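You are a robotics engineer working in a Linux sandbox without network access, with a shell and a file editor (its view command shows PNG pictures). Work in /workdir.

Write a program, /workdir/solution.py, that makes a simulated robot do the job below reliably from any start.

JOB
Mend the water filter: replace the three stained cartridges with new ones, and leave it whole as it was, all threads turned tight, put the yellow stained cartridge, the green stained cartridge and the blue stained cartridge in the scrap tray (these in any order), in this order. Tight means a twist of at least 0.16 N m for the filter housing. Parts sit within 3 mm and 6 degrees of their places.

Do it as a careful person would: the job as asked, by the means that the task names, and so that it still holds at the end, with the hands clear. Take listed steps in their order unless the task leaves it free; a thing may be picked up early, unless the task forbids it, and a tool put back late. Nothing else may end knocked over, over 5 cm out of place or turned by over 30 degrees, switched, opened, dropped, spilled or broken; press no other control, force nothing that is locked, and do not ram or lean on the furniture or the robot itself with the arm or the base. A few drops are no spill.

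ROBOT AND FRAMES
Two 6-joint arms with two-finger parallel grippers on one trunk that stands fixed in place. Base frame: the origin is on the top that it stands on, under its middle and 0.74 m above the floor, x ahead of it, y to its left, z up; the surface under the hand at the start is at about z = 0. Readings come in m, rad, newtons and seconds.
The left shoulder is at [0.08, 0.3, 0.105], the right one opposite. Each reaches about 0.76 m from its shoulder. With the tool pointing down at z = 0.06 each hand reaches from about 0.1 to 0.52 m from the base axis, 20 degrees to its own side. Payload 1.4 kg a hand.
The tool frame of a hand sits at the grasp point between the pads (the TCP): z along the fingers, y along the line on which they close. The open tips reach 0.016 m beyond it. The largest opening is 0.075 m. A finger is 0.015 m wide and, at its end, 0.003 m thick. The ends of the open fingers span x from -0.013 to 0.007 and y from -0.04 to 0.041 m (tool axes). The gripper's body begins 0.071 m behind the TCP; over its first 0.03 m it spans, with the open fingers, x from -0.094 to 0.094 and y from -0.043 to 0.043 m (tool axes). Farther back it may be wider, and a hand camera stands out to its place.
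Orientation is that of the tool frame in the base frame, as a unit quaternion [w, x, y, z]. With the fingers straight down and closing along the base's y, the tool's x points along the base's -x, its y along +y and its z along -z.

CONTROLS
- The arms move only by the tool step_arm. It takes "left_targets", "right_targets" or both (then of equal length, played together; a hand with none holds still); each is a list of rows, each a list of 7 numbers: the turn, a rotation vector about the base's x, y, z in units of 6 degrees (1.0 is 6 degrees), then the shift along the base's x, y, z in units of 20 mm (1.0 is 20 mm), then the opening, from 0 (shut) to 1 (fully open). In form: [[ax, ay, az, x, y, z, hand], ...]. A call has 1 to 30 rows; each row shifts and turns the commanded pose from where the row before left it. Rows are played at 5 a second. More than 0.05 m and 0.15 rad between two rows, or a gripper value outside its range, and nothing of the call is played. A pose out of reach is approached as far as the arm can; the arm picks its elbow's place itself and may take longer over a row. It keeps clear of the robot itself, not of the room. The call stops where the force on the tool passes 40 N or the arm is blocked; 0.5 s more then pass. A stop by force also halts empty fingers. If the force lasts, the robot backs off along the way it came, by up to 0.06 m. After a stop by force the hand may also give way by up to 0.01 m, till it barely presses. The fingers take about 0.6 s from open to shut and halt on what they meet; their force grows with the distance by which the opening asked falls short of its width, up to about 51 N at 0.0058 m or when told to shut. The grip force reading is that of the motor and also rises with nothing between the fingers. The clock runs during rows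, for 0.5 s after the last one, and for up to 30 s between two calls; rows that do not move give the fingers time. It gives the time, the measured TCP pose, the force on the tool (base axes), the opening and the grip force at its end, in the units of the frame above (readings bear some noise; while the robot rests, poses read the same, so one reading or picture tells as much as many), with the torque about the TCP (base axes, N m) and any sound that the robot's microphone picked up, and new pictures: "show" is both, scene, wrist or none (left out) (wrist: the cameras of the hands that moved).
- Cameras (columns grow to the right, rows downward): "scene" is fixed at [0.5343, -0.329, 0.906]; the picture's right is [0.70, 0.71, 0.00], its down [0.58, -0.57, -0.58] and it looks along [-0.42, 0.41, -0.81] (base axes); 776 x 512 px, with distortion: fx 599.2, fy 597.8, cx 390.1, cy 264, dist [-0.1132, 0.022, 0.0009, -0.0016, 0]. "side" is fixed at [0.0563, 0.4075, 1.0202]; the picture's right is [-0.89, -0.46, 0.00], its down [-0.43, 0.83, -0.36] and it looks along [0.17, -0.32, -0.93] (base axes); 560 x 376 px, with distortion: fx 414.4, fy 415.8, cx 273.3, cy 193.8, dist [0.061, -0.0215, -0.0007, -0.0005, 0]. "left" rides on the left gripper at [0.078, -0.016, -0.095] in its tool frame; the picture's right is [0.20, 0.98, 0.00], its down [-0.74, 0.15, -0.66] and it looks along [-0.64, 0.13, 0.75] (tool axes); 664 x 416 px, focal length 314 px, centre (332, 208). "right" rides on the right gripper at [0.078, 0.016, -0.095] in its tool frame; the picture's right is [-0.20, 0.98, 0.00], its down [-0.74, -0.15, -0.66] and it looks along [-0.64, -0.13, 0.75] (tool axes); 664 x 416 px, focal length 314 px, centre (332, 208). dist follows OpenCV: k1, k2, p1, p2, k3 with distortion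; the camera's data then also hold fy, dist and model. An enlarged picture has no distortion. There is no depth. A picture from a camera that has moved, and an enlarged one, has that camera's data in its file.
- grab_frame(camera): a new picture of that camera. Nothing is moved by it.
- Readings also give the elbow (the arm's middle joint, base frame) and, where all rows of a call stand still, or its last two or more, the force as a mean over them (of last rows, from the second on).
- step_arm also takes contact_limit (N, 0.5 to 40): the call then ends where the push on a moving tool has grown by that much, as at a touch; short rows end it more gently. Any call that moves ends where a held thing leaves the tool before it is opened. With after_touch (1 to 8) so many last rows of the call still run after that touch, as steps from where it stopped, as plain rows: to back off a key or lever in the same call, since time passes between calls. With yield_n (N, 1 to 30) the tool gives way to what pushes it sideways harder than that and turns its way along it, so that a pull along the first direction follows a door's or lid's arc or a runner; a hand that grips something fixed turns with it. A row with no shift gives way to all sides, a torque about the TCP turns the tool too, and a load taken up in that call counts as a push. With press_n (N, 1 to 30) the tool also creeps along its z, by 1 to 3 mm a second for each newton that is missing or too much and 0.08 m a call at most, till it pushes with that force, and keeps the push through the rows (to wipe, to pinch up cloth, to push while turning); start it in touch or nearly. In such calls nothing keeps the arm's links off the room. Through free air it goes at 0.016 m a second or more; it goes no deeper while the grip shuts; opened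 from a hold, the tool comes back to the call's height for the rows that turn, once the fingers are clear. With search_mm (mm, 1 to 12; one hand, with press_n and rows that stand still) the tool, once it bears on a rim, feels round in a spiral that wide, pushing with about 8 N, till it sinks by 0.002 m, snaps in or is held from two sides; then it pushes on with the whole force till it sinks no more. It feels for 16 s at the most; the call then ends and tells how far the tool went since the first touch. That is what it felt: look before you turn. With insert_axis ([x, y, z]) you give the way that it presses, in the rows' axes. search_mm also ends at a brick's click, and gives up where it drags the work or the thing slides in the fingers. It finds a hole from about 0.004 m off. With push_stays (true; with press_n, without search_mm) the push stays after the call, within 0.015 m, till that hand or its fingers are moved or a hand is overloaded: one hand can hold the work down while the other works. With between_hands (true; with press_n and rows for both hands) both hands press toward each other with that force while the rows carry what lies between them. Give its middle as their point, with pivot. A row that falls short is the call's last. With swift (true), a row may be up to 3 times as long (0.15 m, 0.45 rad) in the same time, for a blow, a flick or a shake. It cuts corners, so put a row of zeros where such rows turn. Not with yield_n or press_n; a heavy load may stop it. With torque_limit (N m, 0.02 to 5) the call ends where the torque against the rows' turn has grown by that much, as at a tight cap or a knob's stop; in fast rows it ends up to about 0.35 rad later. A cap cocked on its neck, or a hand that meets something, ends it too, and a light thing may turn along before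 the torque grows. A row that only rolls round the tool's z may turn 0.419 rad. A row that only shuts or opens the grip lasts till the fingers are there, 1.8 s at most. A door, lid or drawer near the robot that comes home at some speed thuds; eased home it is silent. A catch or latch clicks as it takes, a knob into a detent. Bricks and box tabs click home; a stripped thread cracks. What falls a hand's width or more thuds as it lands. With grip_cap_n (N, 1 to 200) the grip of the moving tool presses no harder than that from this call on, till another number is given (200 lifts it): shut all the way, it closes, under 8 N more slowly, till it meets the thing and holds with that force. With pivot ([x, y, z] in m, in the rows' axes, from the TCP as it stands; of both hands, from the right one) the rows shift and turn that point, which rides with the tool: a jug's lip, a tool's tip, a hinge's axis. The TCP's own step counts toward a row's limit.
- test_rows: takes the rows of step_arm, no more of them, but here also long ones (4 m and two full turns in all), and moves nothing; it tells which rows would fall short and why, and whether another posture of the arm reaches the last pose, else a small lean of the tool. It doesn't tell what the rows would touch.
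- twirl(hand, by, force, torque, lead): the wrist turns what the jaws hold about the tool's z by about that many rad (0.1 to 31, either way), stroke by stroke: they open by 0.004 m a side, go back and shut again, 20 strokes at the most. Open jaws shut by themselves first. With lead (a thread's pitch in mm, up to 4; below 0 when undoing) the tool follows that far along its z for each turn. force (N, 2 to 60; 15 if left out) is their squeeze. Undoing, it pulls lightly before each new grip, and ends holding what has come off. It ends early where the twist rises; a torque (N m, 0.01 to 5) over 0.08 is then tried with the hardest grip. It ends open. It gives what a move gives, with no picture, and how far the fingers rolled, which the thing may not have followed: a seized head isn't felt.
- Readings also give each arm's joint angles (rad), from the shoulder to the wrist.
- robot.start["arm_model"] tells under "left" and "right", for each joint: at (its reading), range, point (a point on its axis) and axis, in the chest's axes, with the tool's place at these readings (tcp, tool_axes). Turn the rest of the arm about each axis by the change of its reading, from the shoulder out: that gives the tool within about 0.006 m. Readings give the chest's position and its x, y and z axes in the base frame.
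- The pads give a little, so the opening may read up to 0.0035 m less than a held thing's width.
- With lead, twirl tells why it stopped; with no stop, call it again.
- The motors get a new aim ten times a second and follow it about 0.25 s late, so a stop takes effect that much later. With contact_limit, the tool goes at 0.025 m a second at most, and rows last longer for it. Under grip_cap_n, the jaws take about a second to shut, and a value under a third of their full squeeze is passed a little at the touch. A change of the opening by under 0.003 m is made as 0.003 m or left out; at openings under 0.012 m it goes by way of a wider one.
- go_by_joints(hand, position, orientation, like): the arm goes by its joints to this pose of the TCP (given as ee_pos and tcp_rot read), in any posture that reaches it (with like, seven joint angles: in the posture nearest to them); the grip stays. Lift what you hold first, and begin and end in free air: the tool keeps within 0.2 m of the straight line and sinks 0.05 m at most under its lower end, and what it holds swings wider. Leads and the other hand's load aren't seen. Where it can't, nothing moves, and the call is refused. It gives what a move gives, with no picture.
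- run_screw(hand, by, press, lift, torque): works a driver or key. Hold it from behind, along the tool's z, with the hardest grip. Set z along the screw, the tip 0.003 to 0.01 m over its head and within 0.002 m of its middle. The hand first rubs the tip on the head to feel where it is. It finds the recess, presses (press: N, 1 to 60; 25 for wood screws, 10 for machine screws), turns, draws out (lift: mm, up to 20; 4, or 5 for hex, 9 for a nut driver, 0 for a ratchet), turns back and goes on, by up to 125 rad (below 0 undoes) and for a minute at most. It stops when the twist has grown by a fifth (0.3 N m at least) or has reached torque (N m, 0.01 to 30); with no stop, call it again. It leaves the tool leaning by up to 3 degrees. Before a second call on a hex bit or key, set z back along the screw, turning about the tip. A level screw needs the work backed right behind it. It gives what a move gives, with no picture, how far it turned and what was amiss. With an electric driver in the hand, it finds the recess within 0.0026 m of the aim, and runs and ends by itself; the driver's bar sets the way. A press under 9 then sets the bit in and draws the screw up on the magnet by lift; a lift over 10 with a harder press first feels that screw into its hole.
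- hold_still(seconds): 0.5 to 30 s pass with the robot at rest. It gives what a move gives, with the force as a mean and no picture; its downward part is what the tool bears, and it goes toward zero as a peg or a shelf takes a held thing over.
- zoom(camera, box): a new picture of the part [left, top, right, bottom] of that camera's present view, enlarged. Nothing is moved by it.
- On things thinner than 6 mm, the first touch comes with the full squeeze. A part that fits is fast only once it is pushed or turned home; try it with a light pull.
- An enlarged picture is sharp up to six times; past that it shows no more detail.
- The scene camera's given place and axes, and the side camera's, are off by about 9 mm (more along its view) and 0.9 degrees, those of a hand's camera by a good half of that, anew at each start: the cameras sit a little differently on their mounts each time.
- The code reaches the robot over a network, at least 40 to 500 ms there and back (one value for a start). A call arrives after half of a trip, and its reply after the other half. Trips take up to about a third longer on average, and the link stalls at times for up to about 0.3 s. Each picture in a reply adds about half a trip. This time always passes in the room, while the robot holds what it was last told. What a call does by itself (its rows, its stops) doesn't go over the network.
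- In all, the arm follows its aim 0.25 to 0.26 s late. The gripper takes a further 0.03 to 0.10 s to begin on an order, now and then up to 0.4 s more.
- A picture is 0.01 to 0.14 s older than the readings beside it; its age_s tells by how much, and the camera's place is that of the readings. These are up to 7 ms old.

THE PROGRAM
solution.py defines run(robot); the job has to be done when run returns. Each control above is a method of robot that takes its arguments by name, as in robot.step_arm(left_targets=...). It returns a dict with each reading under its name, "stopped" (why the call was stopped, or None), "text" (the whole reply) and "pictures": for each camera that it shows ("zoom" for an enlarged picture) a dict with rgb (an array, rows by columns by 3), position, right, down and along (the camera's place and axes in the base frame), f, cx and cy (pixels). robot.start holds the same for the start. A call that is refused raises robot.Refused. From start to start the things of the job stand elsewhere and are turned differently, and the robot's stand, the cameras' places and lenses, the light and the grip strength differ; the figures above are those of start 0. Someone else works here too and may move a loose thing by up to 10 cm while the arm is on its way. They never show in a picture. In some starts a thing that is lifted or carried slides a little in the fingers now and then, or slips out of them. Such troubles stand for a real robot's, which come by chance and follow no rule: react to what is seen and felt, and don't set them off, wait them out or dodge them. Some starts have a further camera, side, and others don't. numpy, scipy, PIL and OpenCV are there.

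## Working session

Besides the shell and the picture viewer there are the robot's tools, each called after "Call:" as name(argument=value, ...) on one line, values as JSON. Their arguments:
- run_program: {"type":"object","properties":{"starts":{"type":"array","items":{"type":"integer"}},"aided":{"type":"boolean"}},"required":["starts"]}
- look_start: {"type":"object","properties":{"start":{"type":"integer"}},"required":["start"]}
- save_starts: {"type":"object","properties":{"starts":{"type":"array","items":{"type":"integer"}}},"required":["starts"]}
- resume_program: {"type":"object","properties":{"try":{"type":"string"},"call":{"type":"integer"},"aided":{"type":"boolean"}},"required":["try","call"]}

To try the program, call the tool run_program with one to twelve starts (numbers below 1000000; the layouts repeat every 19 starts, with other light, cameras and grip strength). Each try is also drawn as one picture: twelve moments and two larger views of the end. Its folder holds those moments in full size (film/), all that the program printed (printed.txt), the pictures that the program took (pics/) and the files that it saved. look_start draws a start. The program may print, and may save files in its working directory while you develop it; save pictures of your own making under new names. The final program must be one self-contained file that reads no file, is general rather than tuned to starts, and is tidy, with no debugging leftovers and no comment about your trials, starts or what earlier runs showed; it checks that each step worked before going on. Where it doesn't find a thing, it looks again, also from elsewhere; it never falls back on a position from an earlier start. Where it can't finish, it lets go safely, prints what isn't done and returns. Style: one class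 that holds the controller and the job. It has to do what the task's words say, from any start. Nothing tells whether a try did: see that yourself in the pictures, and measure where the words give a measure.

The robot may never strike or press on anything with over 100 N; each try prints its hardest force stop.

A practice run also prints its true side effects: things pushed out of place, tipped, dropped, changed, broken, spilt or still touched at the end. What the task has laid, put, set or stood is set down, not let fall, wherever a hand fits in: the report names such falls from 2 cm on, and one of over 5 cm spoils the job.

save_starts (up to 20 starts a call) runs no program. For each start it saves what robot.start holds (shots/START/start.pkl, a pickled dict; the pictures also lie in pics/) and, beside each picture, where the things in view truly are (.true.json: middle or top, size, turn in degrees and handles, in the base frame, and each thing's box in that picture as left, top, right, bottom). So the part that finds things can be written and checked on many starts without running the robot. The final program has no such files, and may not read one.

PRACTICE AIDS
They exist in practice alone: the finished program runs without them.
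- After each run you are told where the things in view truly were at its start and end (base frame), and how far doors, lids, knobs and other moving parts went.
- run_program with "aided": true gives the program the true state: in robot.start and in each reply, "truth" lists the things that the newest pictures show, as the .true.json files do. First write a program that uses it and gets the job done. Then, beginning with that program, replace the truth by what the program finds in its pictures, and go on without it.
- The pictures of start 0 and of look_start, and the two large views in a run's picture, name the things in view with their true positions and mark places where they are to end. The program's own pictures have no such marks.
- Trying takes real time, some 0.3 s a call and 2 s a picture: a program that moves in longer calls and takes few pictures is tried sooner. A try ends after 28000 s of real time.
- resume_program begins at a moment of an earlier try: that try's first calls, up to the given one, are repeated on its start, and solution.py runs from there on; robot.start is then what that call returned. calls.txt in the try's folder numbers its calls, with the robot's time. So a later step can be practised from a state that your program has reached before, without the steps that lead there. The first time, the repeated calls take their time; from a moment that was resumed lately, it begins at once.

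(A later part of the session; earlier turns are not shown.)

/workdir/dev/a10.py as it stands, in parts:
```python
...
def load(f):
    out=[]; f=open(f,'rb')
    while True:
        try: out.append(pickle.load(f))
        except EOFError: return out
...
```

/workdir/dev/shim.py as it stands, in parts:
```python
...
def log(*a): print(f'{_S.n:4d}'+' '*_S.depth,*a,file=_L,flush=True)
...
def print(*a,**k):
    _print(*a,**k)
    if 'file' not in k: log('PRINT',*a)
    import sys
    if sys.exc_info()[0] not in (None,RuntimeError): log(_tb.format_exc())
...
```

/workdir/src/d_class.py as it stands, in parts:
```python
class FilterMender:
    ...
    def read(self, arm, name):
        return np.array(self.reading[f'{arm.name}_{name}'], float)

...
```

View /tmp/m.png

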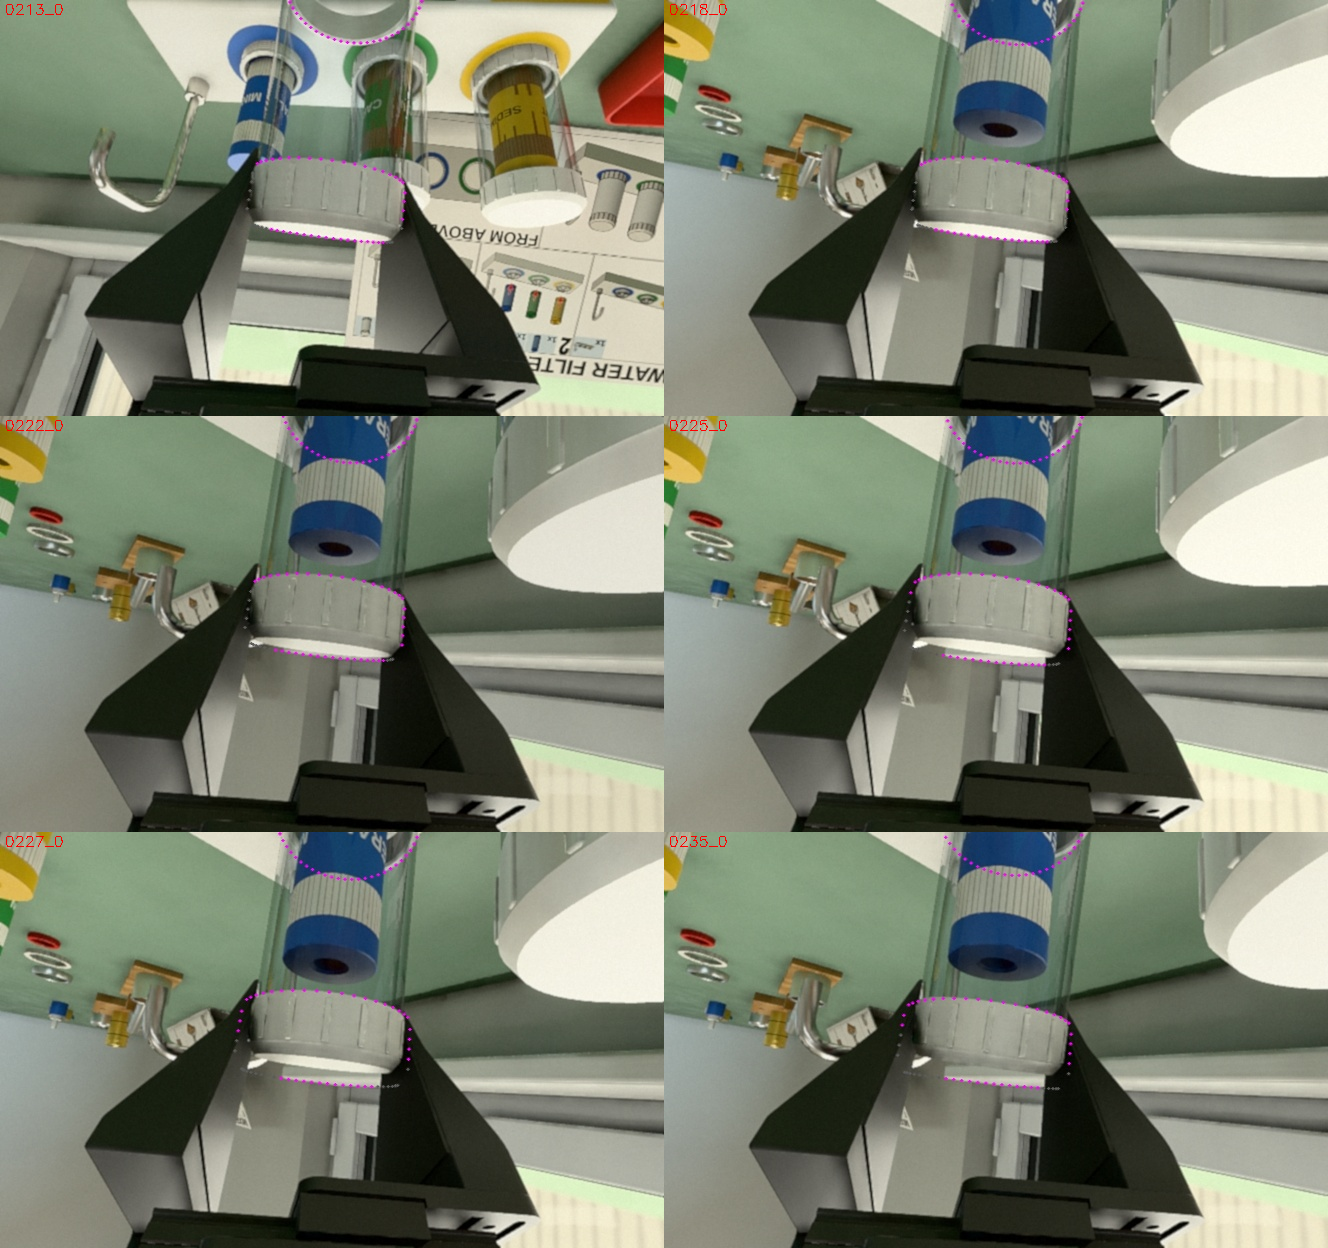

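```bash
cd /workdir && sed -n 330,495p src/b_vision.py; cat dev/off.py
```

```text
    floor = floor[~hidden(floor, view.eye, [*others, *view.blinds])]
    red, best = shows(view, 'red', floor), (0, None, None)
    if (red > .5).sum() < 150:
        return best
    anchor, steps = np.median(floor[red > .5], 0), np.arange(-.18, .18, .003)
    near = np.linalg.norm(floor - anchor, axis=1) < .25
    floor, red = floor[near], red[near]
    rays = np.array([floor, floor + (view.eye - floor) * TRAY_RIM / view.eye[2]]) - anchor
    for angle in np.arange(60) * 3 * DEG:
        axes = about(2, angle)
        low, high = np.sort(rays @ axes, 0)[..., None]
        lengthwise, crosswise = (np.float32((low[:, k] < steps + half) & (high[:, k] > steps - half))
                                 for k, half in enumerate(TRAY_HALF))
        both = (lengthwise.T * red) @ crosswise
        overlap = both / (red.sum() + lengthwise.T @ crosswise - both)
        centres = anchor + steps[:, None, None] * axes[:, 0] + steps[:, None] * axes[:, 1]
        if expected:
            overlap -= np.minimum(np.linalg.norm(centres - expected.centre, axis=-1)
                                  + .3 * abs(np.sin(angle - expected.angle)), .1)
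        if overlap.max() > best[0]:
            best = (overlap.max(), centres.reshape(-1, 3)[overlap.argmax()], angle)
    return best


def bare(view, places, radius):
    """Which places on the table show nothing but its colour for the radius around them."""
    offsets = np.vstack([share * radius * heading(SPINS[::3]) for share in (.2, .6, 1)])
    pixels = project(view, places[:, None] + offsets)
    colours = sample(cv2.GaussianBlur(view.rgb, (0, 0), 1), pixels) + 1
    level = colours.sum(-1)
    tint, within = colours / level[..., None], inside(view, pixels)
    if within.sum() < 100:
        return np.zeros(len(places), bool)
    same = np.abs(tint - np.median(tint[within], 0)).max(-1) < .035
    return (within & same & (np.abs(np.log(level / np.median(level[within]))) < .6)).mean(1) > .9


def moved(points, pivot, motion):
    """Points after a turn about the pivot and a shift; motion may be a list of motions."""
    spin = np.swapaxes(turn(motion[..., :3]), -1, -2)
    return (points - pivot) @ spin + (pivot + motion[..., 3:])[..., None, :]


def unmoved(points, pivot, motion):
    return (points - pivot - motion[3:]) @ turn(motion[:3]) + pivot


def moved_part(item, pivot, motion):
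    foot, tip = moved(np.array([item.foot, item.foot + item.axis]), pivot, motion)
    return part(item.bands, foot, tip - foot)


def coarse_motion(view, groups, pivot, prior):
    """A wide random search for the motion of the probes that best explains the colours."""
    random, weight = np.random.default_rng(0), np.linalg.inv(prior)
    mean, spread = np.zeros(6), prior
    for count in [3000] + [300] * 7:
        motions = random.multivariate_normal(mean, spread, count)
        scores = (agreement(view, groups, lambda points: moved(points, pivot, motions))
                  * np.exp(-.01 * (motions @ weight * motions).sum(1)))
        best = motions[np.argsort(-scores)[:25]]
        mean, spread = best.mean(0), 1.4 * np.cov(best.T) + 1e-4 * prior
    return mean


def find_edges(view, parts, others, reach):
    """Seek each outline point within reach pixels: points, their pixels, normals, number sought."""
    steps = np.arange(-reach - 4, reach + 4.1, .5)
    count = len(steps) - 16
    found, sought = [(np.zeros((0, 3)), np.zeros((0, 2)), np.zeros((0, 2)))], 0
    for points, tangents, outward, colour, beyond in (
            edge for item in parts for edge in outlines(view.eye, item)):
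        free = (inside(view, project(view, points), 3)
                & ~hidden(points, view.eye, [*parts, *others, *view.blinds]))
        if not free.any():
            continue
        points, pixels = points[free], project(view, points[free])
        along = unit(project(view, points + 1e-4 * tangents[free]) - pixels)
        normal = along[:, ::-1] * [-1, 1]
        normal *= np.sign(((project(view, points + 1e-4 * outward[free]) - pixels)
                           * normal).sum(1, keepdims=True))
        lines = pixels[:, None] + steps[:, None] * normal[:, None]
        profile = sum(sample(view.rgb, lines + k * along[:, None]) for k in (-1, 0, 1)) / 3
        inner, outer = ((profile[:, k:k + count] + profile[:, k + 2:k + 2 + count]) / 2
                        for k in (3, 11))
        fits = likeness(inner, colour) * (likeness(outer, beyond) if beyond else 1)
        if colour != 'white':
            fits = fits * (1 - likeness(outer, colour))
        slope = np.linalg.norm(profile[:, 6:6 + count] - profile[:, 10:10 + count], axis=-1)
        score = (fits * np.minimum(slope, 40 + .25 * slope)
                 * np.exp(-.5 * (steps[8:-8] / (.9 * reach)) ** 2))
        rows, best = np.arange(len(points)), score.argmax(1)
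        first, change = inner[rows, best][:, None], (outer - inner)[rows, best][:, None]
        window = profile[rows[:, None], best[:, None] + np.arange(4, 13)] - first
        crossed = np.clip((window * change).sum(-1) / ((change * change).sum(-1) + 1e-6), 0, 1)
        offset = steps[best + 8] + .5 * (.5 - crossed).sum(1)
        good = (score[rows, best] > 10) & (fits[rows, best] > .4) & (best > 0) & (best < count - 1)
        found.append((points[good], (pixels + offset[:, None] * normal)[good], normal[good]))
        sought += len(points)
    return (*map(np.vstack, zip(*found)), sought)


def camera_spread(lever, doubt):
    """Covariance of the motion that a point at lever from a doubtful camera seems to make."""
    modes = np.diag(np.repeat(doubt, 3))
    modes[3:, :3] = np.cross(modes[:3, :3], lever).T
    return modes @ modes.T


def fit(view, parts, freedom, others=(), wide=False, axes=np.eye(3), pivot=None):
    """Lay the outlines of the parts on the edges of the picture.

    The motion found is shared between the parts, by their freedom along the axes, and the camera,
    by its doubt. The result holds the parts and the view, both corrected.
    """
    pivot = np.mean([middle(item) for item in parts], 0) if pivot is None else pivot
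    modes = np.kron(np.eye(2), axes) * freedom
    prior = modes @ modes.T + camera_spread(pivot - view.eye, view.doubt)
    weight = np.linalg.inv(prior)
    motion = coarse_motion(view, part_probes(view, parts, others), pivot, prior) if wide else STILL

    def result(motion):
        own, seen = modes @ modes.T @ weight @ motion, Record(**vars(view))
        seen.eye = moved(unmoved(view.eye, pivot, motion), pivot, own)[0]
        seen.axes = turn(own[:3]) @ turn(motion[:3]).T @ view.axes
        seen.blinds = [carried(seen_from(item, view.eye, view.axes), seen.eye, seen.axes)
                       for item in view.blinds]
        return own, seen, [moved_part(item, pivot, own) for item in parts]

    for reach in (10, 6, 4, 2.5, 2):
        own, seen, placed = result(motion)
        points, pixels, normals, sought = find_edges(seen, placed, others, reach)
        points = unmoved(points, pivot, own)
        for _ in range(5):
            trials = motion + np.vstack([STILL, 1e-5 * np.eye(6)])
            misses = ((project(view, moved(points, pivot, trials)) - pixels) * normals).sum(-1)
            slopes = (misses[1:] - misses[0]) / 1e-5
            weighted = slopes / (1 + (misses[0] / (.25 * reach)) ** 2) / 1.5 ** 2
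            certainty = weighted @ slopes.T
            motion = motion - np.linalg.solve(certainty + weight,
                                              weighted @ misses[0] + weight @ motion)
    _, seen, placed = result(motion)
    edges = int((np.abs(misses[0]) < 1).sum())
    return Record(parts=placed, view=seen, pivot=pivot, certainty=certainty, edges=edges,
                  sought=sought, share=edges / max(sought, 1),
                  score=float(agreement(seen, part_probes(seen, placed, others))))


def fingertips(brightest, side):
    """Pixels of both fingertips, from the brightest value that each pixel has shown; or None."""
    grey = cv2.GaussianBlur(np.float32(brightest), (0, 0), .7)
    level, down, tips = np.log(grey + 15), np.arange(2., 22, 2), []
    outward = np.repeat([[-2., 0], [2, 0], [0, -2]], len(down), 0)
    for sign, edges in zip((-1, 1), -side * FINGER_EDGES[::-side, ::-side]):
        outline = np.c_[np.r_[(edges[:, :1] + edges[:, 1:] * down).ravel(), .15 * (down - 11)],
                        np.r_[down, down, 0 * down]]
        spots = np.array(list(product(grey.shape[1] / 2 + sign * np.arange(50, 135, .5),
                                      grey.shape[0] / 2 - np.arange(-10, 100))))
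        contrast = (sample(level, spots[:, None] + outline + outward)
                    - sample(level, spots[:, None] + outline - outward))
        x, y = spots[np.sqrt(np.maximum(contrast, 0)).mean(1).argmax()]
        column = cv2.getRectSubPix(grey, (1, 9), (x, y))[:, 0]
        low, span = column[-2:].mean(), max(column[:2].mean() - column[-2:].mean(), 1)
        tips.append(np.array([x, y - 4.5 + np.clip((column - low) / span, 0, 1).sum()]))
    across, drop = tips[1] - tips[0]
    return np.array(tips) if 150 < across < 225 and abs(drop - .176 * side * across) < 7 else None
"""offline harness: exec(open('/workdir/dev/off.py').read())"""
import sys,pickle,json,glob,time
exec(''.join(open(f).read() for f in sorted(glob.glob('/workdir/src/*.py'))))
np.set_printoptions(precision=2,suppress=True,linewidth=220)
def truth(n):
    T={}
    for f in glob.glob(f'/workdir/shots/{n}/pics/*.true.json'):
        d=json.load(open(f)); d=d if isinstance(d,list) else d['things']
        for t in d:
            if 'centre' in t: T[(t['name'],tuple(t['centre']))]=t
    return list(T.values())
def start(n): return pickle.load(open(f'/workdir/shots/{n}/start.pkl','rb'))
def mender(n):
    m=FilterMender(Record(start=start(n))); T=truth(n)
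    H=np.array(sorted([t['centre'] for t in T if t['name']=='filter housing'],key=lambda c:c[1]))
    m.set_filter(H[1],np.arctan2(*(H[2]-H[0])[1::-1]))
    for t in (*m.housings.values(),*m.stained.values()): t.foot,t.site,t.seated=m.station(t.colour),'station',True
    for t,c in zip(m.new.values(),[t['centre'] for t in T if t['name']=='filter cartridge']): t.foot,t.site=np.array([c[0],c[1],0.]),'table'
    tr=[t for t in T if t['name']=='scrap tray'][0]
    m.tray=Record(centre=np.array([*tr['centre'][:2],0.]),angle=(tr['yaw']+90)*DEG)
    return m
def checkpoint(path,n=0):
    m=FilterMender(Record(start=start(n))); vars(m).update(pickle.load(open(path,'rb')))
    for t in m.housings.values(): t.bands=HOUSING_BANDS
    for t in m.things: vars(t).setdefault('fallen',False); vars(t).setdefault('tight',False); vars(t).setdefault('detours',0); vars(t).setdefault('opening',min(2*t.radius+FINGER_ROOM,FULL_GAP))
    for name,c in m.cameras.items():
        if 'first' not in vars(c): c.first=np.float32(cv2.imread(sorted(glob.glob(path.split('/cp/')[0]+f'/pics/0*_{name}.png'))[1])[...,::-1])
    return m
def replay(path):
    vv,parts,freedom,others,wide,a,k=pickle.load(open(path,'rb'))
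    png=vv.pop('png')
    if png is None: png=pickle.load(open(path[:-5]+'0.pkl','rb'))[0]['png']
    vv.setdefault('name','left'); return Record(**vv,maps={},rgb=np.float32(cv2.imdecode(png,1))),parts,freedom,others,wide,a,k
def overlay(view,parts,others=()):
    im=cv2.cvtColor(np.uint8(view.rgb),cv2.COLOR_RGB2BGR)
    for it in parts:
        for e in outlines(view.eye,it):
            hid=hidden(e[0],view.eye,[*parts,*others,*view.blinds])
            for p,h in zip(project(view,e[0]),hid):
                if abs(p).max()<3000: cv2.circle(im,(int(p[0]*8),int(p[1]*8)),8,(90,90,90) if h else (255,0,255),-1,cv2.LINE_AA,3)
    return im
def edge_overlay(r,others=()):
    v=r.view; im=cv2.resize(cv2.cvtColor(np.uint8(v.rgb),cv2.COLOR_RGB2BGR),None,fx=2,fy=2,interpolation=cv2.INTER_CUBIC)
    pts,px,nm,s=find_edges(v,r.parts,others,2); good={tuple(p) for p,a,n in zip(pts,px,nm) if abs((project(v,p)-a)@n)<1}; weak={tuple(p) for p in pts}
    for it in r.parts:
        for e in outlines(v.eye,it):
            hid=hidden(e[0],v.eye,[*r.parts,*others,*v.blinds])
            for P,p,h in zip(e[0],project(v,e[0]),hid):
                if abs(p).max()<3000 and not h: cv2.circle(im,(int((p[0]*2+.5)*8),int((p[1]*2+.5)*8)),12,(0,255,0) if tuple(P) in good else (255,255,0) if tuple(P) in weak else (0,0,255),-1,cv2.LINE_AA,3)
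    return im
def refit(path):
    v,parts,fr,oth,w,a,k=replay(path); return fit(v,parts,fr,oth,w,*a,**k),oth
def crop(r,oth,W=300,H=400):
    im=edge_overlay(r,oth); c=(2*project(r.view,np.mean([middle(p) for p in r.parts],0))).astype(int)
    x=int(np.clip(c[0]-W//2,0,im.shape[1]-W)); y=int(np.clip(c[1]-H//2,0,im.shape[0]-H)); return im[y:y+H,x:x+W].copy()
def sheet(paths,out='/tmp/m.png',cols=5,W=300,H=400):
    ims=[]
    for p in paths:
        r,oth=refit(p); im=crop(r,oth,W,H); cv2.putText(im,f"{p.split('/')[-3][:3]} {p.split('/')[-1][:-4]} e{r.edges} {r.share:.2f} s{r.score:.2f}",(2,14),0,.5,(255,0,255),2); ims.append(im)
    ims+=[0*ims[0]]*(-len(ims)%cols); cv2.imwrite(out,np.vstack([np.hstack(ims[i:i+cols]) for i in range(0,len(ims),cols)]))
def picview(m,path):
    d=json.load(open(path[:-4]+'.json')); d['rgb']=cv2.imread(path)[...,::-1]; name=path.split('_')[-1][:-4]; c=m.cameras[name]
    v=make_view(d,c.doubt,name); v.eye,v.axes=c.turn@v.eye+c.shift,c.turn@v.axes; return v
def pic_of(run,call):
    import os
    cs=[int(l.split()[0]) for l in open(f'{run}/calls.txt') if l.split()[-1] in('grab_frame','zoom')]
    fs=sorted([f for f in glob.glob(f'{run}/pics/*.png') if not os.path.basename(f).startswith('000_')],key=lambda f:int(os.path.basename(f).split('_')[0]))
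    return fs[cs.index(call)]
def cp_before(run,call):
    return checkpoint(f"{run}/cp/{max(k for k in (int(p.split('/')[-1][:-4]) for p in glob.glob(run+'/cp/*.pkl')) if k<call)}.pkl")
def handview(run,call,m):
    f=pic_of(run,call); d=json.load(open(f[:-4]+'.json')); d['rgb']=cv2.imread(f)[...,::-1]
    arm=m.arms['right' in f.split('/')[-1]]; v=make_view(d,HAND_DOUBTS[2],arm.name)
    e,o=camera_mount(arm.side,np.zeros(18)); ax=v.axes@o.T; q=inverse(arm.side,v.eye-ax@e,ax)
    p,ax,_=true_pose(arm.side,q,arm.model); e,o=camera_mount(arm.side,arm.model); v.eye,v.axes=p+ax@e,ax@o
    v.blinds=[carried(i,p,ax) for i in finger_parts(FULL_GAP)]
    return v
```

```bash
cd /workdir && cat > dev/t_load.py <<'EOF'
import re,glob,sys,numpy as np
np.set_printoptions(precision=1,suppress=True,linewidth=200)
rows=[]
for f in sorted(sum([glob.glob(f'runs/{r}_*/log.txt') for r in sys.argv[1:]],[])):
    cur=None; last=None
    for l in open(f):
        m=re.search(r'^ *(\d+) +> pick \w+ (.*) part',l)
        if m: cur=(f[5:-8],m[1],m[2]); rows.append((cur,[]))
        m=re.search(r'fit n1 w(\d) edges (\d+) share ([\d.]+) score ([\d.]+)',l)
        if m: last=(int(m[1]),int(m[2]),float(m[3]),float(m[4]))
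        m=re.search(r'^ *(\d+) += load None grip \[(.*?)\] tilt (\S+) (\S+)',l)
        if m and rows: rows[-1][1].append((int(m[1]),*map(float,m[2].split()),float(m[3]),float(m[4]),*last))
for kind in ('housing','cartridge'):
    A=np.array([r for c,R in rows if kind in c[2] for r in R])
    print(kind,len(A),'share pct',np.percentile(A[:,8],[1,5,25,50,75,95])*100,'score',np.percentile(A[:,9],[1,5,25,50])*100)
    print(' x',np.percentile(A[:,1],[1,5,50,95,99]),'z',np.percentile(A[:,3],[1,5,50,95,99]))
for c,R in rows:
    R=np.array(R)
    if len(R)>1 and (np.ptp(R[:,1:4],axis=0).max()>2.5 or np.ptp(R[:,4])>3) or len(R) and np.abs(R[:,1:4]).max()>6:
        print(c[0],c[2][4:22],' | '.join(f'{r[0]:.0f}: {r[1]:.1f} {r[3]:.1f} t{r[4]:.0f} s{r[8]*100:.0f}' for r in R[:7]))
EOF
python dev/t_load.py 039 038 037 036 | cut -c1-230
```

```text
housing 511 share pct [11. 14. 61. 72. 87. 95.] score [ 45.4  64.5  94.  100. ]
 x [-17.8 -17.8   0.    2.6   3.5] z [-12.2 -12.2  -1.1   1.9   3.3]
cartridge 618 share pct [57.2 65.  74.  78.  82.  89. ] score [65.  67.  71.  73.5]
 x [-7.6 -2.3  0.2  2.5  8.7] z [-4.5 -3.6 -0.9  1.7 16. ]
036_start41 new yellow cartrid 571: -11.2 0.3 t51 s95 | 577: -11.3 0.5 t51 s93 | 582: -11.3 0.5 t51 s92 | 587: -11.4 0.5 t51 s92 | 592: -11.4 0.4 t51 s92
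036_start41 housing of the yel 611: -10.6 -1.6 t29 s91 | 617: -9.9 -2.4 t27 s74 | 622: -10.0 -2.3 t27 s74 | 627: -9.9 -2.4 t26 s72 | 632: -9.9 -2.4 t26 s75 | 640: -9.9 -3.0 t26 s76 | 645: -9.8 -3.1 t25 s75
036_start41 housing of the yel 673: -7.5 1.2 t29 s88 | 679: -7.3 1.0 t27 s67 | 684: -7.3 1.0 t27 s69 | 689: -7.3 0.9 t27 s68 | 694: -7.2 1.0 t27 s67
036_start42 new yellow cartrid 578: 8.7 -2.9 t54 s96 | 584: 8.5 -2.5 t54 s97 | 589: 8.5 -2.4 t55 s97 | 594: 8.5 -2.4 t55 s98 | 599: 8.5 -2.5 t55 s97
036_start45 green stained cart 680: 8.0 23.9 t25 s75 | 682: 8.1 23.5 t25 s62
036_start48 green stained cart 422: -7.6 -1.4 t20 s74
036_start56 green stained cart 437: 1.2 -7.2 t18 s78
038_start59 blue stained cartr 144: 17.9 28.2 t26 s80
038_start59 housing of the blu 188: -0.4 -1.5 t35 s91 | 193: 0.4 -2.4 t31 s75 | 198: -0.3 -1.6 t32 s76
038_start66 housing of the blu 200: -1.4 -1.9 t36 s79 | 206: -0.4 -3.1 t36 s68 | 209: -0.3 -3.2 t36 s68 | 216: -3.1 -0.2 t38 s66 | 218: -2.6 -0.7 t39 s73 | 221: -2.4 -1.0 t39 s70
038_start66 housing of the yel 498: 3.9 7.2 t30 s92
038_start75 new yellow cartrid 563: 11.2 15.5 t29 s82 | 567: 10.9 16.1 t29 s77 | 570: 10.9 16.2 t30 s79
039_start77 yellow stained car 512: 16.1 28.0 t26 s81
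039_start77 housing of the yel 574: 4.6 -3.4 t28 s75 | 579: 0.9 -1.3 t31 s77 | 582: 1.0 -1.4 t31 s68
039_start78 blue stained cartr 149: 17.9 31.9 t24 s68
039_start80 housing of the blu 207: -1.2 -0.2 t35 s87 | 213: 0.6 2.7 t35 s71
039_start84 housing of the blu 213: 0.1 -2.3 t41 s85 | 218: -0.3 -1.7 t40 s67 | 222: 0.4 -3.8 t39 s69 | 225: 2.5 -8.0 t38 s62 | 227: 4.9 -13.0 t37 s58 | 235: 3.4 -13.0 t40 s23 | 240: 3.4 -13.0 t40 s43
039_start84 housing of the blu 281: -17.8 -12.2 t42 s29
039_start84 housing of the blu 287: -17.8 -12.2 t42 s24 | 293: -17.8 -12.2 t42 s25 | 298: -17.8 -12.2 t42 s18 | 303: -17.8 -12.2 t42 s10
039_start84 housing of the blu 308: -17.8 -12.2 t42 s23 | 314: -17.8 -12.2 t42 s18 | 319: -17.8 -12.2 t42 s22
039_start84 housing of the blu 327: -17.8 -12.2 t42 s18
039_start84 housing of the blu 331: -17.8 -12.2 t42 s27 | 337: -17.8 -12.2 t42 s13 | 342: -17.8 -12.2 t42 s12 | 347: -17.8 -12.2 t42 s11
039_start84 housing of the blu 355: -17.8 -12.2 t42 s25 | 361: -17.8 -12.2 t42 s13 | 366: -17.8 -12.2 t42 s12 | 371: -17.8 -12.2 t42 s19 | 376: -17.8 -12.2 t42 s17 | 384: -17.8 -12.2 t42 s15 | 389: -17.8 -12.2 t42 s12
039_start84 housing of the blu 429: -17.8 -12.2 t42 s17 | 435: -17.8 -12.2 t42 s12 | 440: -17.8 -12.2 t42 s14 | 445: -17.8 -12.2 t42 s11 | 450: -17.8 -12.2 t42 s18 | 458: -17.8 -12.2 t42 s9 | 463: -17.8 -12.2 t42 s12
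039_start84 housing of the blu 503: -17.8 -12.2 t42 s23 | 509: -17.8 -12.2 t42 s9 | 514: -17.8 -12.2 t42 s14 | 519: -17.8 -12.2 t42 s14 | 524: -17.8 -12.2 t42 s11 | 532: -17.8 -12.2 t42 s11 | 537: -17.8 -12.2 t42 s12
039_start84 housing of the blu 577: -17.8 -12.2 t42 s24 | 579: -17.8 -12.2 t42 s26 | 581: -17.8 -12.2 t42 s16
039_start84 housing of the blu 584: -17.8 -12.2 t42 s21 | 586: -17.8 -12.2 t42 s18 | 588: -17.8 -12.2 t42 s17
039_start84 housing of the blu 591: -17.8 -12.2 t42 s24 | 593: -17.8 -12.2 t42 s25 | 595: -17.8 -12.2 t42 s25
039_start84 housing of the blu 598: -17.8 -12.2 t42 s19 | 600: -17.8 -12.2 t42 s21 | 602: -17.8 -12.2 t42 s20
039_start84 housing of the blu 605: -17.8 -12.2 t42 s18 | 607: -17.8 -12.2 t42 s20 | 609: -17.8 -12.2 t42 s19
039_start84 housing of the blu 612: -17.8 -12.2 t42 s17 | 614: -17.8 -12.2 t42 s16 | 616: -17.8 -12.2 t42 s14
039_start84 housing of the blu 619: -17.8 -12.2 t42 s21 | 621: -17.8 -12.2 t42 s15 | 623: -17.8 -12.2 t42 s19
039_start84 housing of the blu 626: -17.8 -12.2 t42 s24 | 628: -17.8 -12.2 t42 s16 | 630: -17.8 -12.2 t42 s22
039_start84 housing of the blu 633: -17.8 -12.2 t42 s18 | 635: -17.8 -12.2 t42 s8 | 637: -17.8 -12.2 t42 s11
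039_start84 housing of the blu 640: -17.8 -12.2 t42 s28 | 642: -17.8 -12.2 t42 s17 | 644: -17.8 -12.2 t42 s18
039_start84 housing of the blu 647: -17.8 -12.2 t42 s23 | 649: -17.8 -12.2 t42 s18 | 651: -17.8 -12.2 t42 s28 | 656: -17.8 -12.2 t42 s15
039_start85 new yellow cartrid 538: -7.6 -3.6 t52 s83 | 544: -7.6 -3.7 t52 s85 | 548: -7.6 -3.7 t52 s86
```

```bash
cd /workdir && cat > dev/t_lag2.py <<'EOF'
exec(open('/workdir/dev/off.py').read())
np.set_printoptions(precision=0)
L=[]
for r in sorted(glob.glob('runs/039_*')+glob.glob('runs/038_*')):
    l=[]
    for p in glob.glob(r+'/cp/*.pkl'):
        d=pickle.load(open(p,'rb')); l+=[a.lag*[[-1],[1]] for a in d['arms']]
    l=np.array(l)*1e3
    print(r[5:],l.min(0).ravel(),l.max(0).ravel())
EOF
python dev/t_lag2.py; grep -n "= filter True" runs/039_start85/log.txt | awk '{print $2,$6,$7,$8,$9,$10,$11}' | tr '\n' ';' | cut -c1-2500
```

```text
038_start52 [ 5. 13. 16. 15. 16.  7.  2. 10.  6. 19.  8.  4.] [16. 43. 38. 38. 25. 22. 14. 31. 25. 31. 24. 20.]
038_start54 [ 4. 17. 19. 19. 15. 11.  2. 12. 10. 17. 16. 11.] [14. 44. 34. 38. 30. 22. 14. 28. 27. 27. 26. 24.]
038_start59 [ 8. 10. 19. 19. 16. 14.  3.  8.  7. 21. -3. 10.] [20. 42. 39. 45. 24. 26. 17. 34. 25. 32. 23. 25.]
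038_start62 [ 6. 13. 11. 19. 16. 13.  5.  7. 16. 16. 18. 18.] [18. 43. 42. 37. 25. 24. 15. 30. 27. 28. 26. 25.]
038_start64 [ 0. 15. 13. 15. 16. -1. -2.  8.  6. 16. 18. 12.] [22. 36. 33. 30. 32. 26. 19. 32. 24. 29. 27. 27.]
038_start65 [ 5. 12. 21. 17. 15. 11. -1. 13.  3. 16.  4. -1.] [14. 46. 34. 39. 30. 21. 16. 33. 25. 27. 27. 24.]
038_start66 [ 2. 11. 18. 16. 18. 13.  3.  9. 12. 15. 17. 12.] [14. 44. 31. 32. 28. 21. 16. 29. 24. 29. 26. 23.]
038_start67 [ 3. 16. 13. 18.  3.  7.  5. 13.  7. 16. 14. 12.] [16. 41. 43. 41. 28. 24. 15. 32. 25. 28. 25. 23.]
038_start68 [ 1.  6. 15. 11. 12.  9. -6.  0.  5.  9. -1. -4.] [20. 39. 37. 35. 27. 28. 16. 34. 30. 29. 26. 22.]
038_start72 [ 3. 15. 20. 21. 15. 11.  6. 12. 13. 16.  4. 15.] [14. 47. 37. 46. 26. 24. 14. 29. 33. 29. 24. 23.]
038_start74 [ 3.  9. 13. 20. 19. 13.  7.  5. -3. 14. 17.  4.] [16. 42. 47. 47. 31. 27. 16. 40. 31. 39. 25. 24.]
038_start75 [ 3.  4. 13. 22. 19.  6.  1.  5.  5. 16. 18.  5.] [15. 40. 31. 44. 26. 25. 15. 24. 26. 33. 38. 26.]
039_start76 [ 2. 14. 13. 22. 16. 12.  8. 10. 12. 16. 15.  4.] [15. 45. 31. 38. 35. 23. 19. 29. 36. 33. 27. 28.]
039_start77 [ 5. 13. 12. 22. 12.  9.  5.  8.  5. 21. 11.  8.] [19. 43. 34. 39. 28. 24. 17. 31. 31. 35. 27. 24.]
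039_start78 [ 6. 12. 15. 20. 12. 13.  9. 10.  2. 16. 12. 15.] [17. 41. 39. 41. 26. 25. 17. 32. 25. 35. 27. 27.]
039_start79 [ 2. 13. 17. 17. 15.  7.  5.  6.  5. 14. 18. 10.] [15. 41. 35. 40. 31. 22. 22. 31. 25. 36. 29. 26.]
039_start80 [ 4. 15.  8. 16.  2. -3.  5.  8.  7. 19. 11.  0.] [15. 46. 38. 37. 24. 22. 12. 31. 31. 33. 25. 20.]
039_start81 [ 3. 11. 13. 19. 14.  4.  7. 12. 12. 15. 13. 15.] [17. 45. 39. 33. 25. 23. 21. 33. 22. 28. 25. 29.]
039_start82 [-0. 13. 12. 22. 17.  7.  6. 10. 13. 13. 18. 12.] [13. 42. 32. 45. 25. 22. 15. 29. 29. 32. 27. 24.]
039_start83 [ 2. 11. 20.  5. 17.  5.  3.  3.  8. 17. 18.  6.] [19. 37. 36. 30. 33. 27. 14. 33. 23. 35. 27. 20.]
039_start84 [  4.  10.  12. -10. -10.  -3.   5.  14.   7.  11.  10.  12.] [46. 46. 42. 50. 27. 50. 13. 50. 50. 36. 31. 44.]
039_start85 [-0. 15. 14. 18. 12.  6.  2.  9.  8. 15. 18. 13.] [12. 46. 31. 50. 25. 21. 18. 31. 26. 28. 29. 28.]
039_start87 [ 5. 16. 13. 18. 15. 12.  2. 11.  4. 14.  6. 12.] [16. 40. 34. 38. 27. 25. 14. 31. 26. 31. 27. 22.]
039_start91 [ 2.  7. 14. 21. 13. 11.  8. 12.  5. 20.  5. 15.] [16. 39. 40. 44. 25. 20. 15. 36. 30. 36. 29. 25.]
75 [400.4 97.7 34. ] 90.3 ;143 [402.9 97.6 34. ] 90.6 ;161 [402.7 98.2 34. ] 90.7 ;189 [401.7 99.3 34. ] 90.3 ;195 [400.8 99.8 34. ] 90.7 ;202 [401.6 98.3 34. ] 90.7 ;211 [403. 97.5 34. ] 90.9 ;234 [400. 97.4 34. ] 88.6 ;236 [398.3 98.4 34. ] 88.8 ;286 [399.8 98.3 34. ] 88.7 ;288 [399.1 99.6 34. ] 89.0 ;328 [399.2 98.7 34. ] 88.9 ;347 [399.1 99.9 34. ] 89.0 ;374 [398.4 99.8 34. ] 88.7 ;380 [397.7 98.4 34. ] 88.9 ;387 [397.7 99.7 34. ] 88.6 ;396 [399.9 100.1 34. ] 88.9 ;410 [398.6 98.5 34. ] 88.6 ;412 [398.6 98.7 34. ] 88.3 ;447 [399.9 97.5 34. ] 88.4 ;449 [399. 99.3 34. ] 88.7 ;493 [397.5 98.8 34. ] 88.7 ;512 [398.1 99.8 34. ] 89.3 ;538 [399.6 99.7 34. ] 89.3 ;555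 [396.7 99.6 34. ] 88.6 ;564 [398.6 99.5 34. ] 88.9 ;574 [398.5 98.3 34. ] 88.4 ;576 [399.8 98.9 34. ] 88.8 ;627 [397.5 99. 34. ] 88.6 ;
```

```bash
cd /workdir && awk '$1>=203 && $1<=236' runs/039_start85/log.txt | grep -v " fit " | cut -c1-200
```

```text
 203    travel l [217.5 137.8 153.4] az -46 tilt 17 e=[ 0.7 -1.1  5.5] clr 35
 204     findings [(0.72, [252.0, 98.0, 60.0])]
 204     = the housing of the blue station table seated False foot [252.1  98.1   0.6] tilt 0.1 hd 44 TRUE [245.  94.  59.] tilt 0 yaw 98.0 d=[7.2 4.2 0.6]
 204    = the housing of the blue station table seated False foot [252.1  98.1   0.6] tilt 0.1 hd 44 TRUE [245.  94.  59.] tilt 0 yaw 98.0 d=[7.2 4.2 0.6]
 205   travel l [252.2  98.3 160.6] az -46 tilt 35 e=[-0.7  1.8  3. ] clr 30
 206   = check [0.9 0.1 0. ]  TRUE [245.  94.  59.] tilt 0 yaw 98.0 d=[8.1 4.3 0.6]
 207   line l [253.2  98.3 105.6] e=[ 0.   0.  -2.4] er=[ 0.4  0.4 -0.1] F=[-0.7  0.   3.6] M=[10.  8.  7.] gap=74.9 gf=0
 208   = grip F=[-1.   0.9  4. ] M=[16.  3.  5.] gap=57.2 gf=22
 209   line l [252.2  98.3 165.6] e=[-2.2  5.2 -2.9] er=[0.5 0.8 0.7] F=[-2.   2.4 -5.1] M=[-8. -1. -4.] gap=57.2 gf=21
 209  > insert left
 210   travel l [316.6 148.4 169.6] az -37 tilt 23 e=[-1.2 -0.3  0.5] clr 22
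 211   = load None grip [-0.5  0.1 -4.3] tilt 35.4 0.9 TRUE [301. 149. 129.] tilt 12 yaw 107.0 d=[5.  5.2 0.3]
 211   = filter True [403.   97.5  34. ] 90.9
 212   travel l [405.9   1.  242.3] az -45 tilt 35 e=[0.8 3.9 2.4] clr 12
 216    line l [405.9   1.  152.2] e=[-1.9 -0.7 -1.3] er=[0.1 0.6 0.2] F=[ 3.2 -3.6  1.8] M=[10.  9.  8.] gap=57.2 gf=22
 217    = load None grip [-1.6  0.5 -2.7] tilt 35.2 1.2 TRUE [395.  -6. 108.] tilt 0 yaw 98.0 d=[9.8 6.5 0. ]
 217    = filter False [403.   97.5  34. ] 90.9
 219    line l [404.4   2.1 152.9] e=[ 1.  -0.5  0. ] er=[-0.1 -0.1  0. ] F=[ 3.6 -4.9  1.4] M=[10. 11. 12.] gap=57.2 gf=22
 220    = load None grip [-0.4  0.1 -4.1] tilt 36.1 1.2 TRUE [396.  -3. 110.] tilt 0 yaw 98.0 d=[7.4 6.7 0.5]
 220    = filter False [403.   97.5  34. ] 90.9
 224    line l [405.9   1.  152.4] e=[-0.7  0.9  0.7] er=[ 0.2  0.3 -0. ] F=[ 2.1 -4.2  3.1] M=[ 8. 11. 11.] gap=57.2 gf=22
 225    = load None grip [-1.1  0.5 -3.3] tilt 36.7 1.0 TRUE [396.  -4. 110.] tilt 1 yaw 98.0 d=[8.9 7.1 0.5]
 225    = filter False [403.   97.5  34. ] 90.9
 227    line l [404.9   1.5 152.7] e=[0.1 0.5 0.8] er=[0.1 0.1 0.2] F=[ 3.3 -5.1  1.2] M=[ 8. 11.  8.] gap=57.2 gf=21
 228    = load None grip [-0.7 -0.  -4.8] tilt 35.9 1.3 TRUE [396.  -4. 111.] tilt 0 yaw 99.0 d=[7.7 6.8 0.8]
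 228    = filter False [403.   97.5  34. ] 90.9
 228   = lined up [-0.5 -0.5 12.5]
 229   line l [406.2   0.9 135.7] e=[  8.1 -10.2  12.5] er=[-2.4 -1.8 -0.3] F=[-2.  -1.3  6.7] M=[ 0. 25. 10.] gap=57.2 gf=23
 229   > wiggle left . .
 230   > release left rec part[404.5   2.5  40.3] station
 232    line l [406.2   0.9 201. ] e=[2.  0.7 2.6] er=[-0.3 -0.9 -0.1] F=[-4.5  4.6 -4.6] M=[-9.  0.  3.] gap=74.9 gf=0
 232    > seek left the housing of the blue station .
 233     travel l [307.   89.4 200.7] az -33 tilt 18 e=[-1.8  3.5  3.2] clr 52
 234      = filter True [400.   97.4  34. ] 88.6
 234     = the housing of the blue station station seated True foot [397.    1.8  41.1] tilt 0.3 hd 82 off [-0.7 -0.6  7.1] TRUE [388.  -2.  99.] tilt 0 yaw 102.0 d=[9.  4.1 1.1]
 234 ---- t=536 real=733 cpu=32
 234 > tighten the housing of the blue station
 234  > seek left the housing of the blue station .
 235   travel l [311.4 120.3 146. ] az -52 tilt 4 e=[-0.1  1.4 -0.6] clr 28
 236    = filter True [398.3  98.4  34. ] 88.8
 236   = the housing of the blue station station seated True foot [395.5   4.2  41. ] tilt 0.2 hd 117 off [-0.8  0.8  7. ] TRUE [388.  -2.  99.] tilt 0 yaw 102.0 d=[7.4 6.5 1. ]
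```

```bash
cd /workdir && cat > dev/t_ins.py <<'EOF'
import re,glob,sys,collections
C=collections.Counter(); bad=[]
for f in sorted(sum([glob.glob(f'runs/{r}_*/log.txt') for r in sys.argv[1:]],[])):
    kind=None; ins=False
    for l in open(f):
        m=re.search(r'> pick \w+ (.*) part',l)
        if m: kind='housing' if 'housing' in m[1] else 'cartridge'; nm=m[1]
        if '> insert' in l: ins=True; w=u=n=seen=0; at=l.split()[0]
        if ins:
            w+='> wiggle' in l; u+='lined up' in l; n+='= load' in l; seen+=('= filter True' in l)
            if '> release' in l or 'PRINT' in l:
                ins=False; C[kind,'ok' if 'release' in l else 'fail',f'tries{u}',f'wig{w}',f'ring{min(seen-1,1)}']+=1
                if w: bad.append((f[5:-8],at,nm[4:],u,w))
for k in sorted(C): print(k,C[k])
print(bad[:40])
EOF
python dev/t_ins.py 038 039
```

```text
('cartridge', 'ok', 'tries1', 'wig0', 'ring0') 3
('cartridge', 'ok', 'tries1', 'wig0', 'ring1') 67
('housing', 'fail', 'tries0', 'wig0', 'ring-1') 11
('housing', 'fail', 'tries0', 'wig0', 'ring0') 5
('housing', 'fail', 'tries3', 'wig3', 'ring0') 4
('housing', 'ok', 'tries1', 'wig0', 'ring0') 25
('housing', 'ok', 'tries1', 'wig0', 'ring1') 34
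('housing', 'ok', 'tries1', 'wig1', 'ring0') 8
('housing', 'ok', 'tries1', 'wig1', 'ring1') 1
('housing', 'ok', 'tries2', 'wig1', 'ring0') 1
[('038_start59', '186', 'housing of the blue station', 1, 1), ('038_start66', '198', 'housing of the blue station', 2, 1), ('038_start67', '633', 'housing of the yellow station', 1, 1), ('038_start68', '217', 'housing of the blue station', 1, 1), ('038_start75', '636', 'housing of the yellow station', 1, 1), ('039_start82', '237', 'housing of the blue station', 1, 1), ('039_start84', '211', 'housing of the blue station', 3, 3), ('039_start84', '353', 'housing of the blue station', 3, 3), ('039_start84', '427', 'housing of the blue station', 3, 3), ('039_start84', '501', 'housing of the blue station', 3, 3), ('039_start85', '209', 'housing of the blue station', 1, 1), ('039_start85', '394', 'housing of the green station', 1, 1), ('039_start85', '562', 'housing of the yellow station', 1, 1), ('039_start87', '401', 'housing of the green station', 1, 1)]
```

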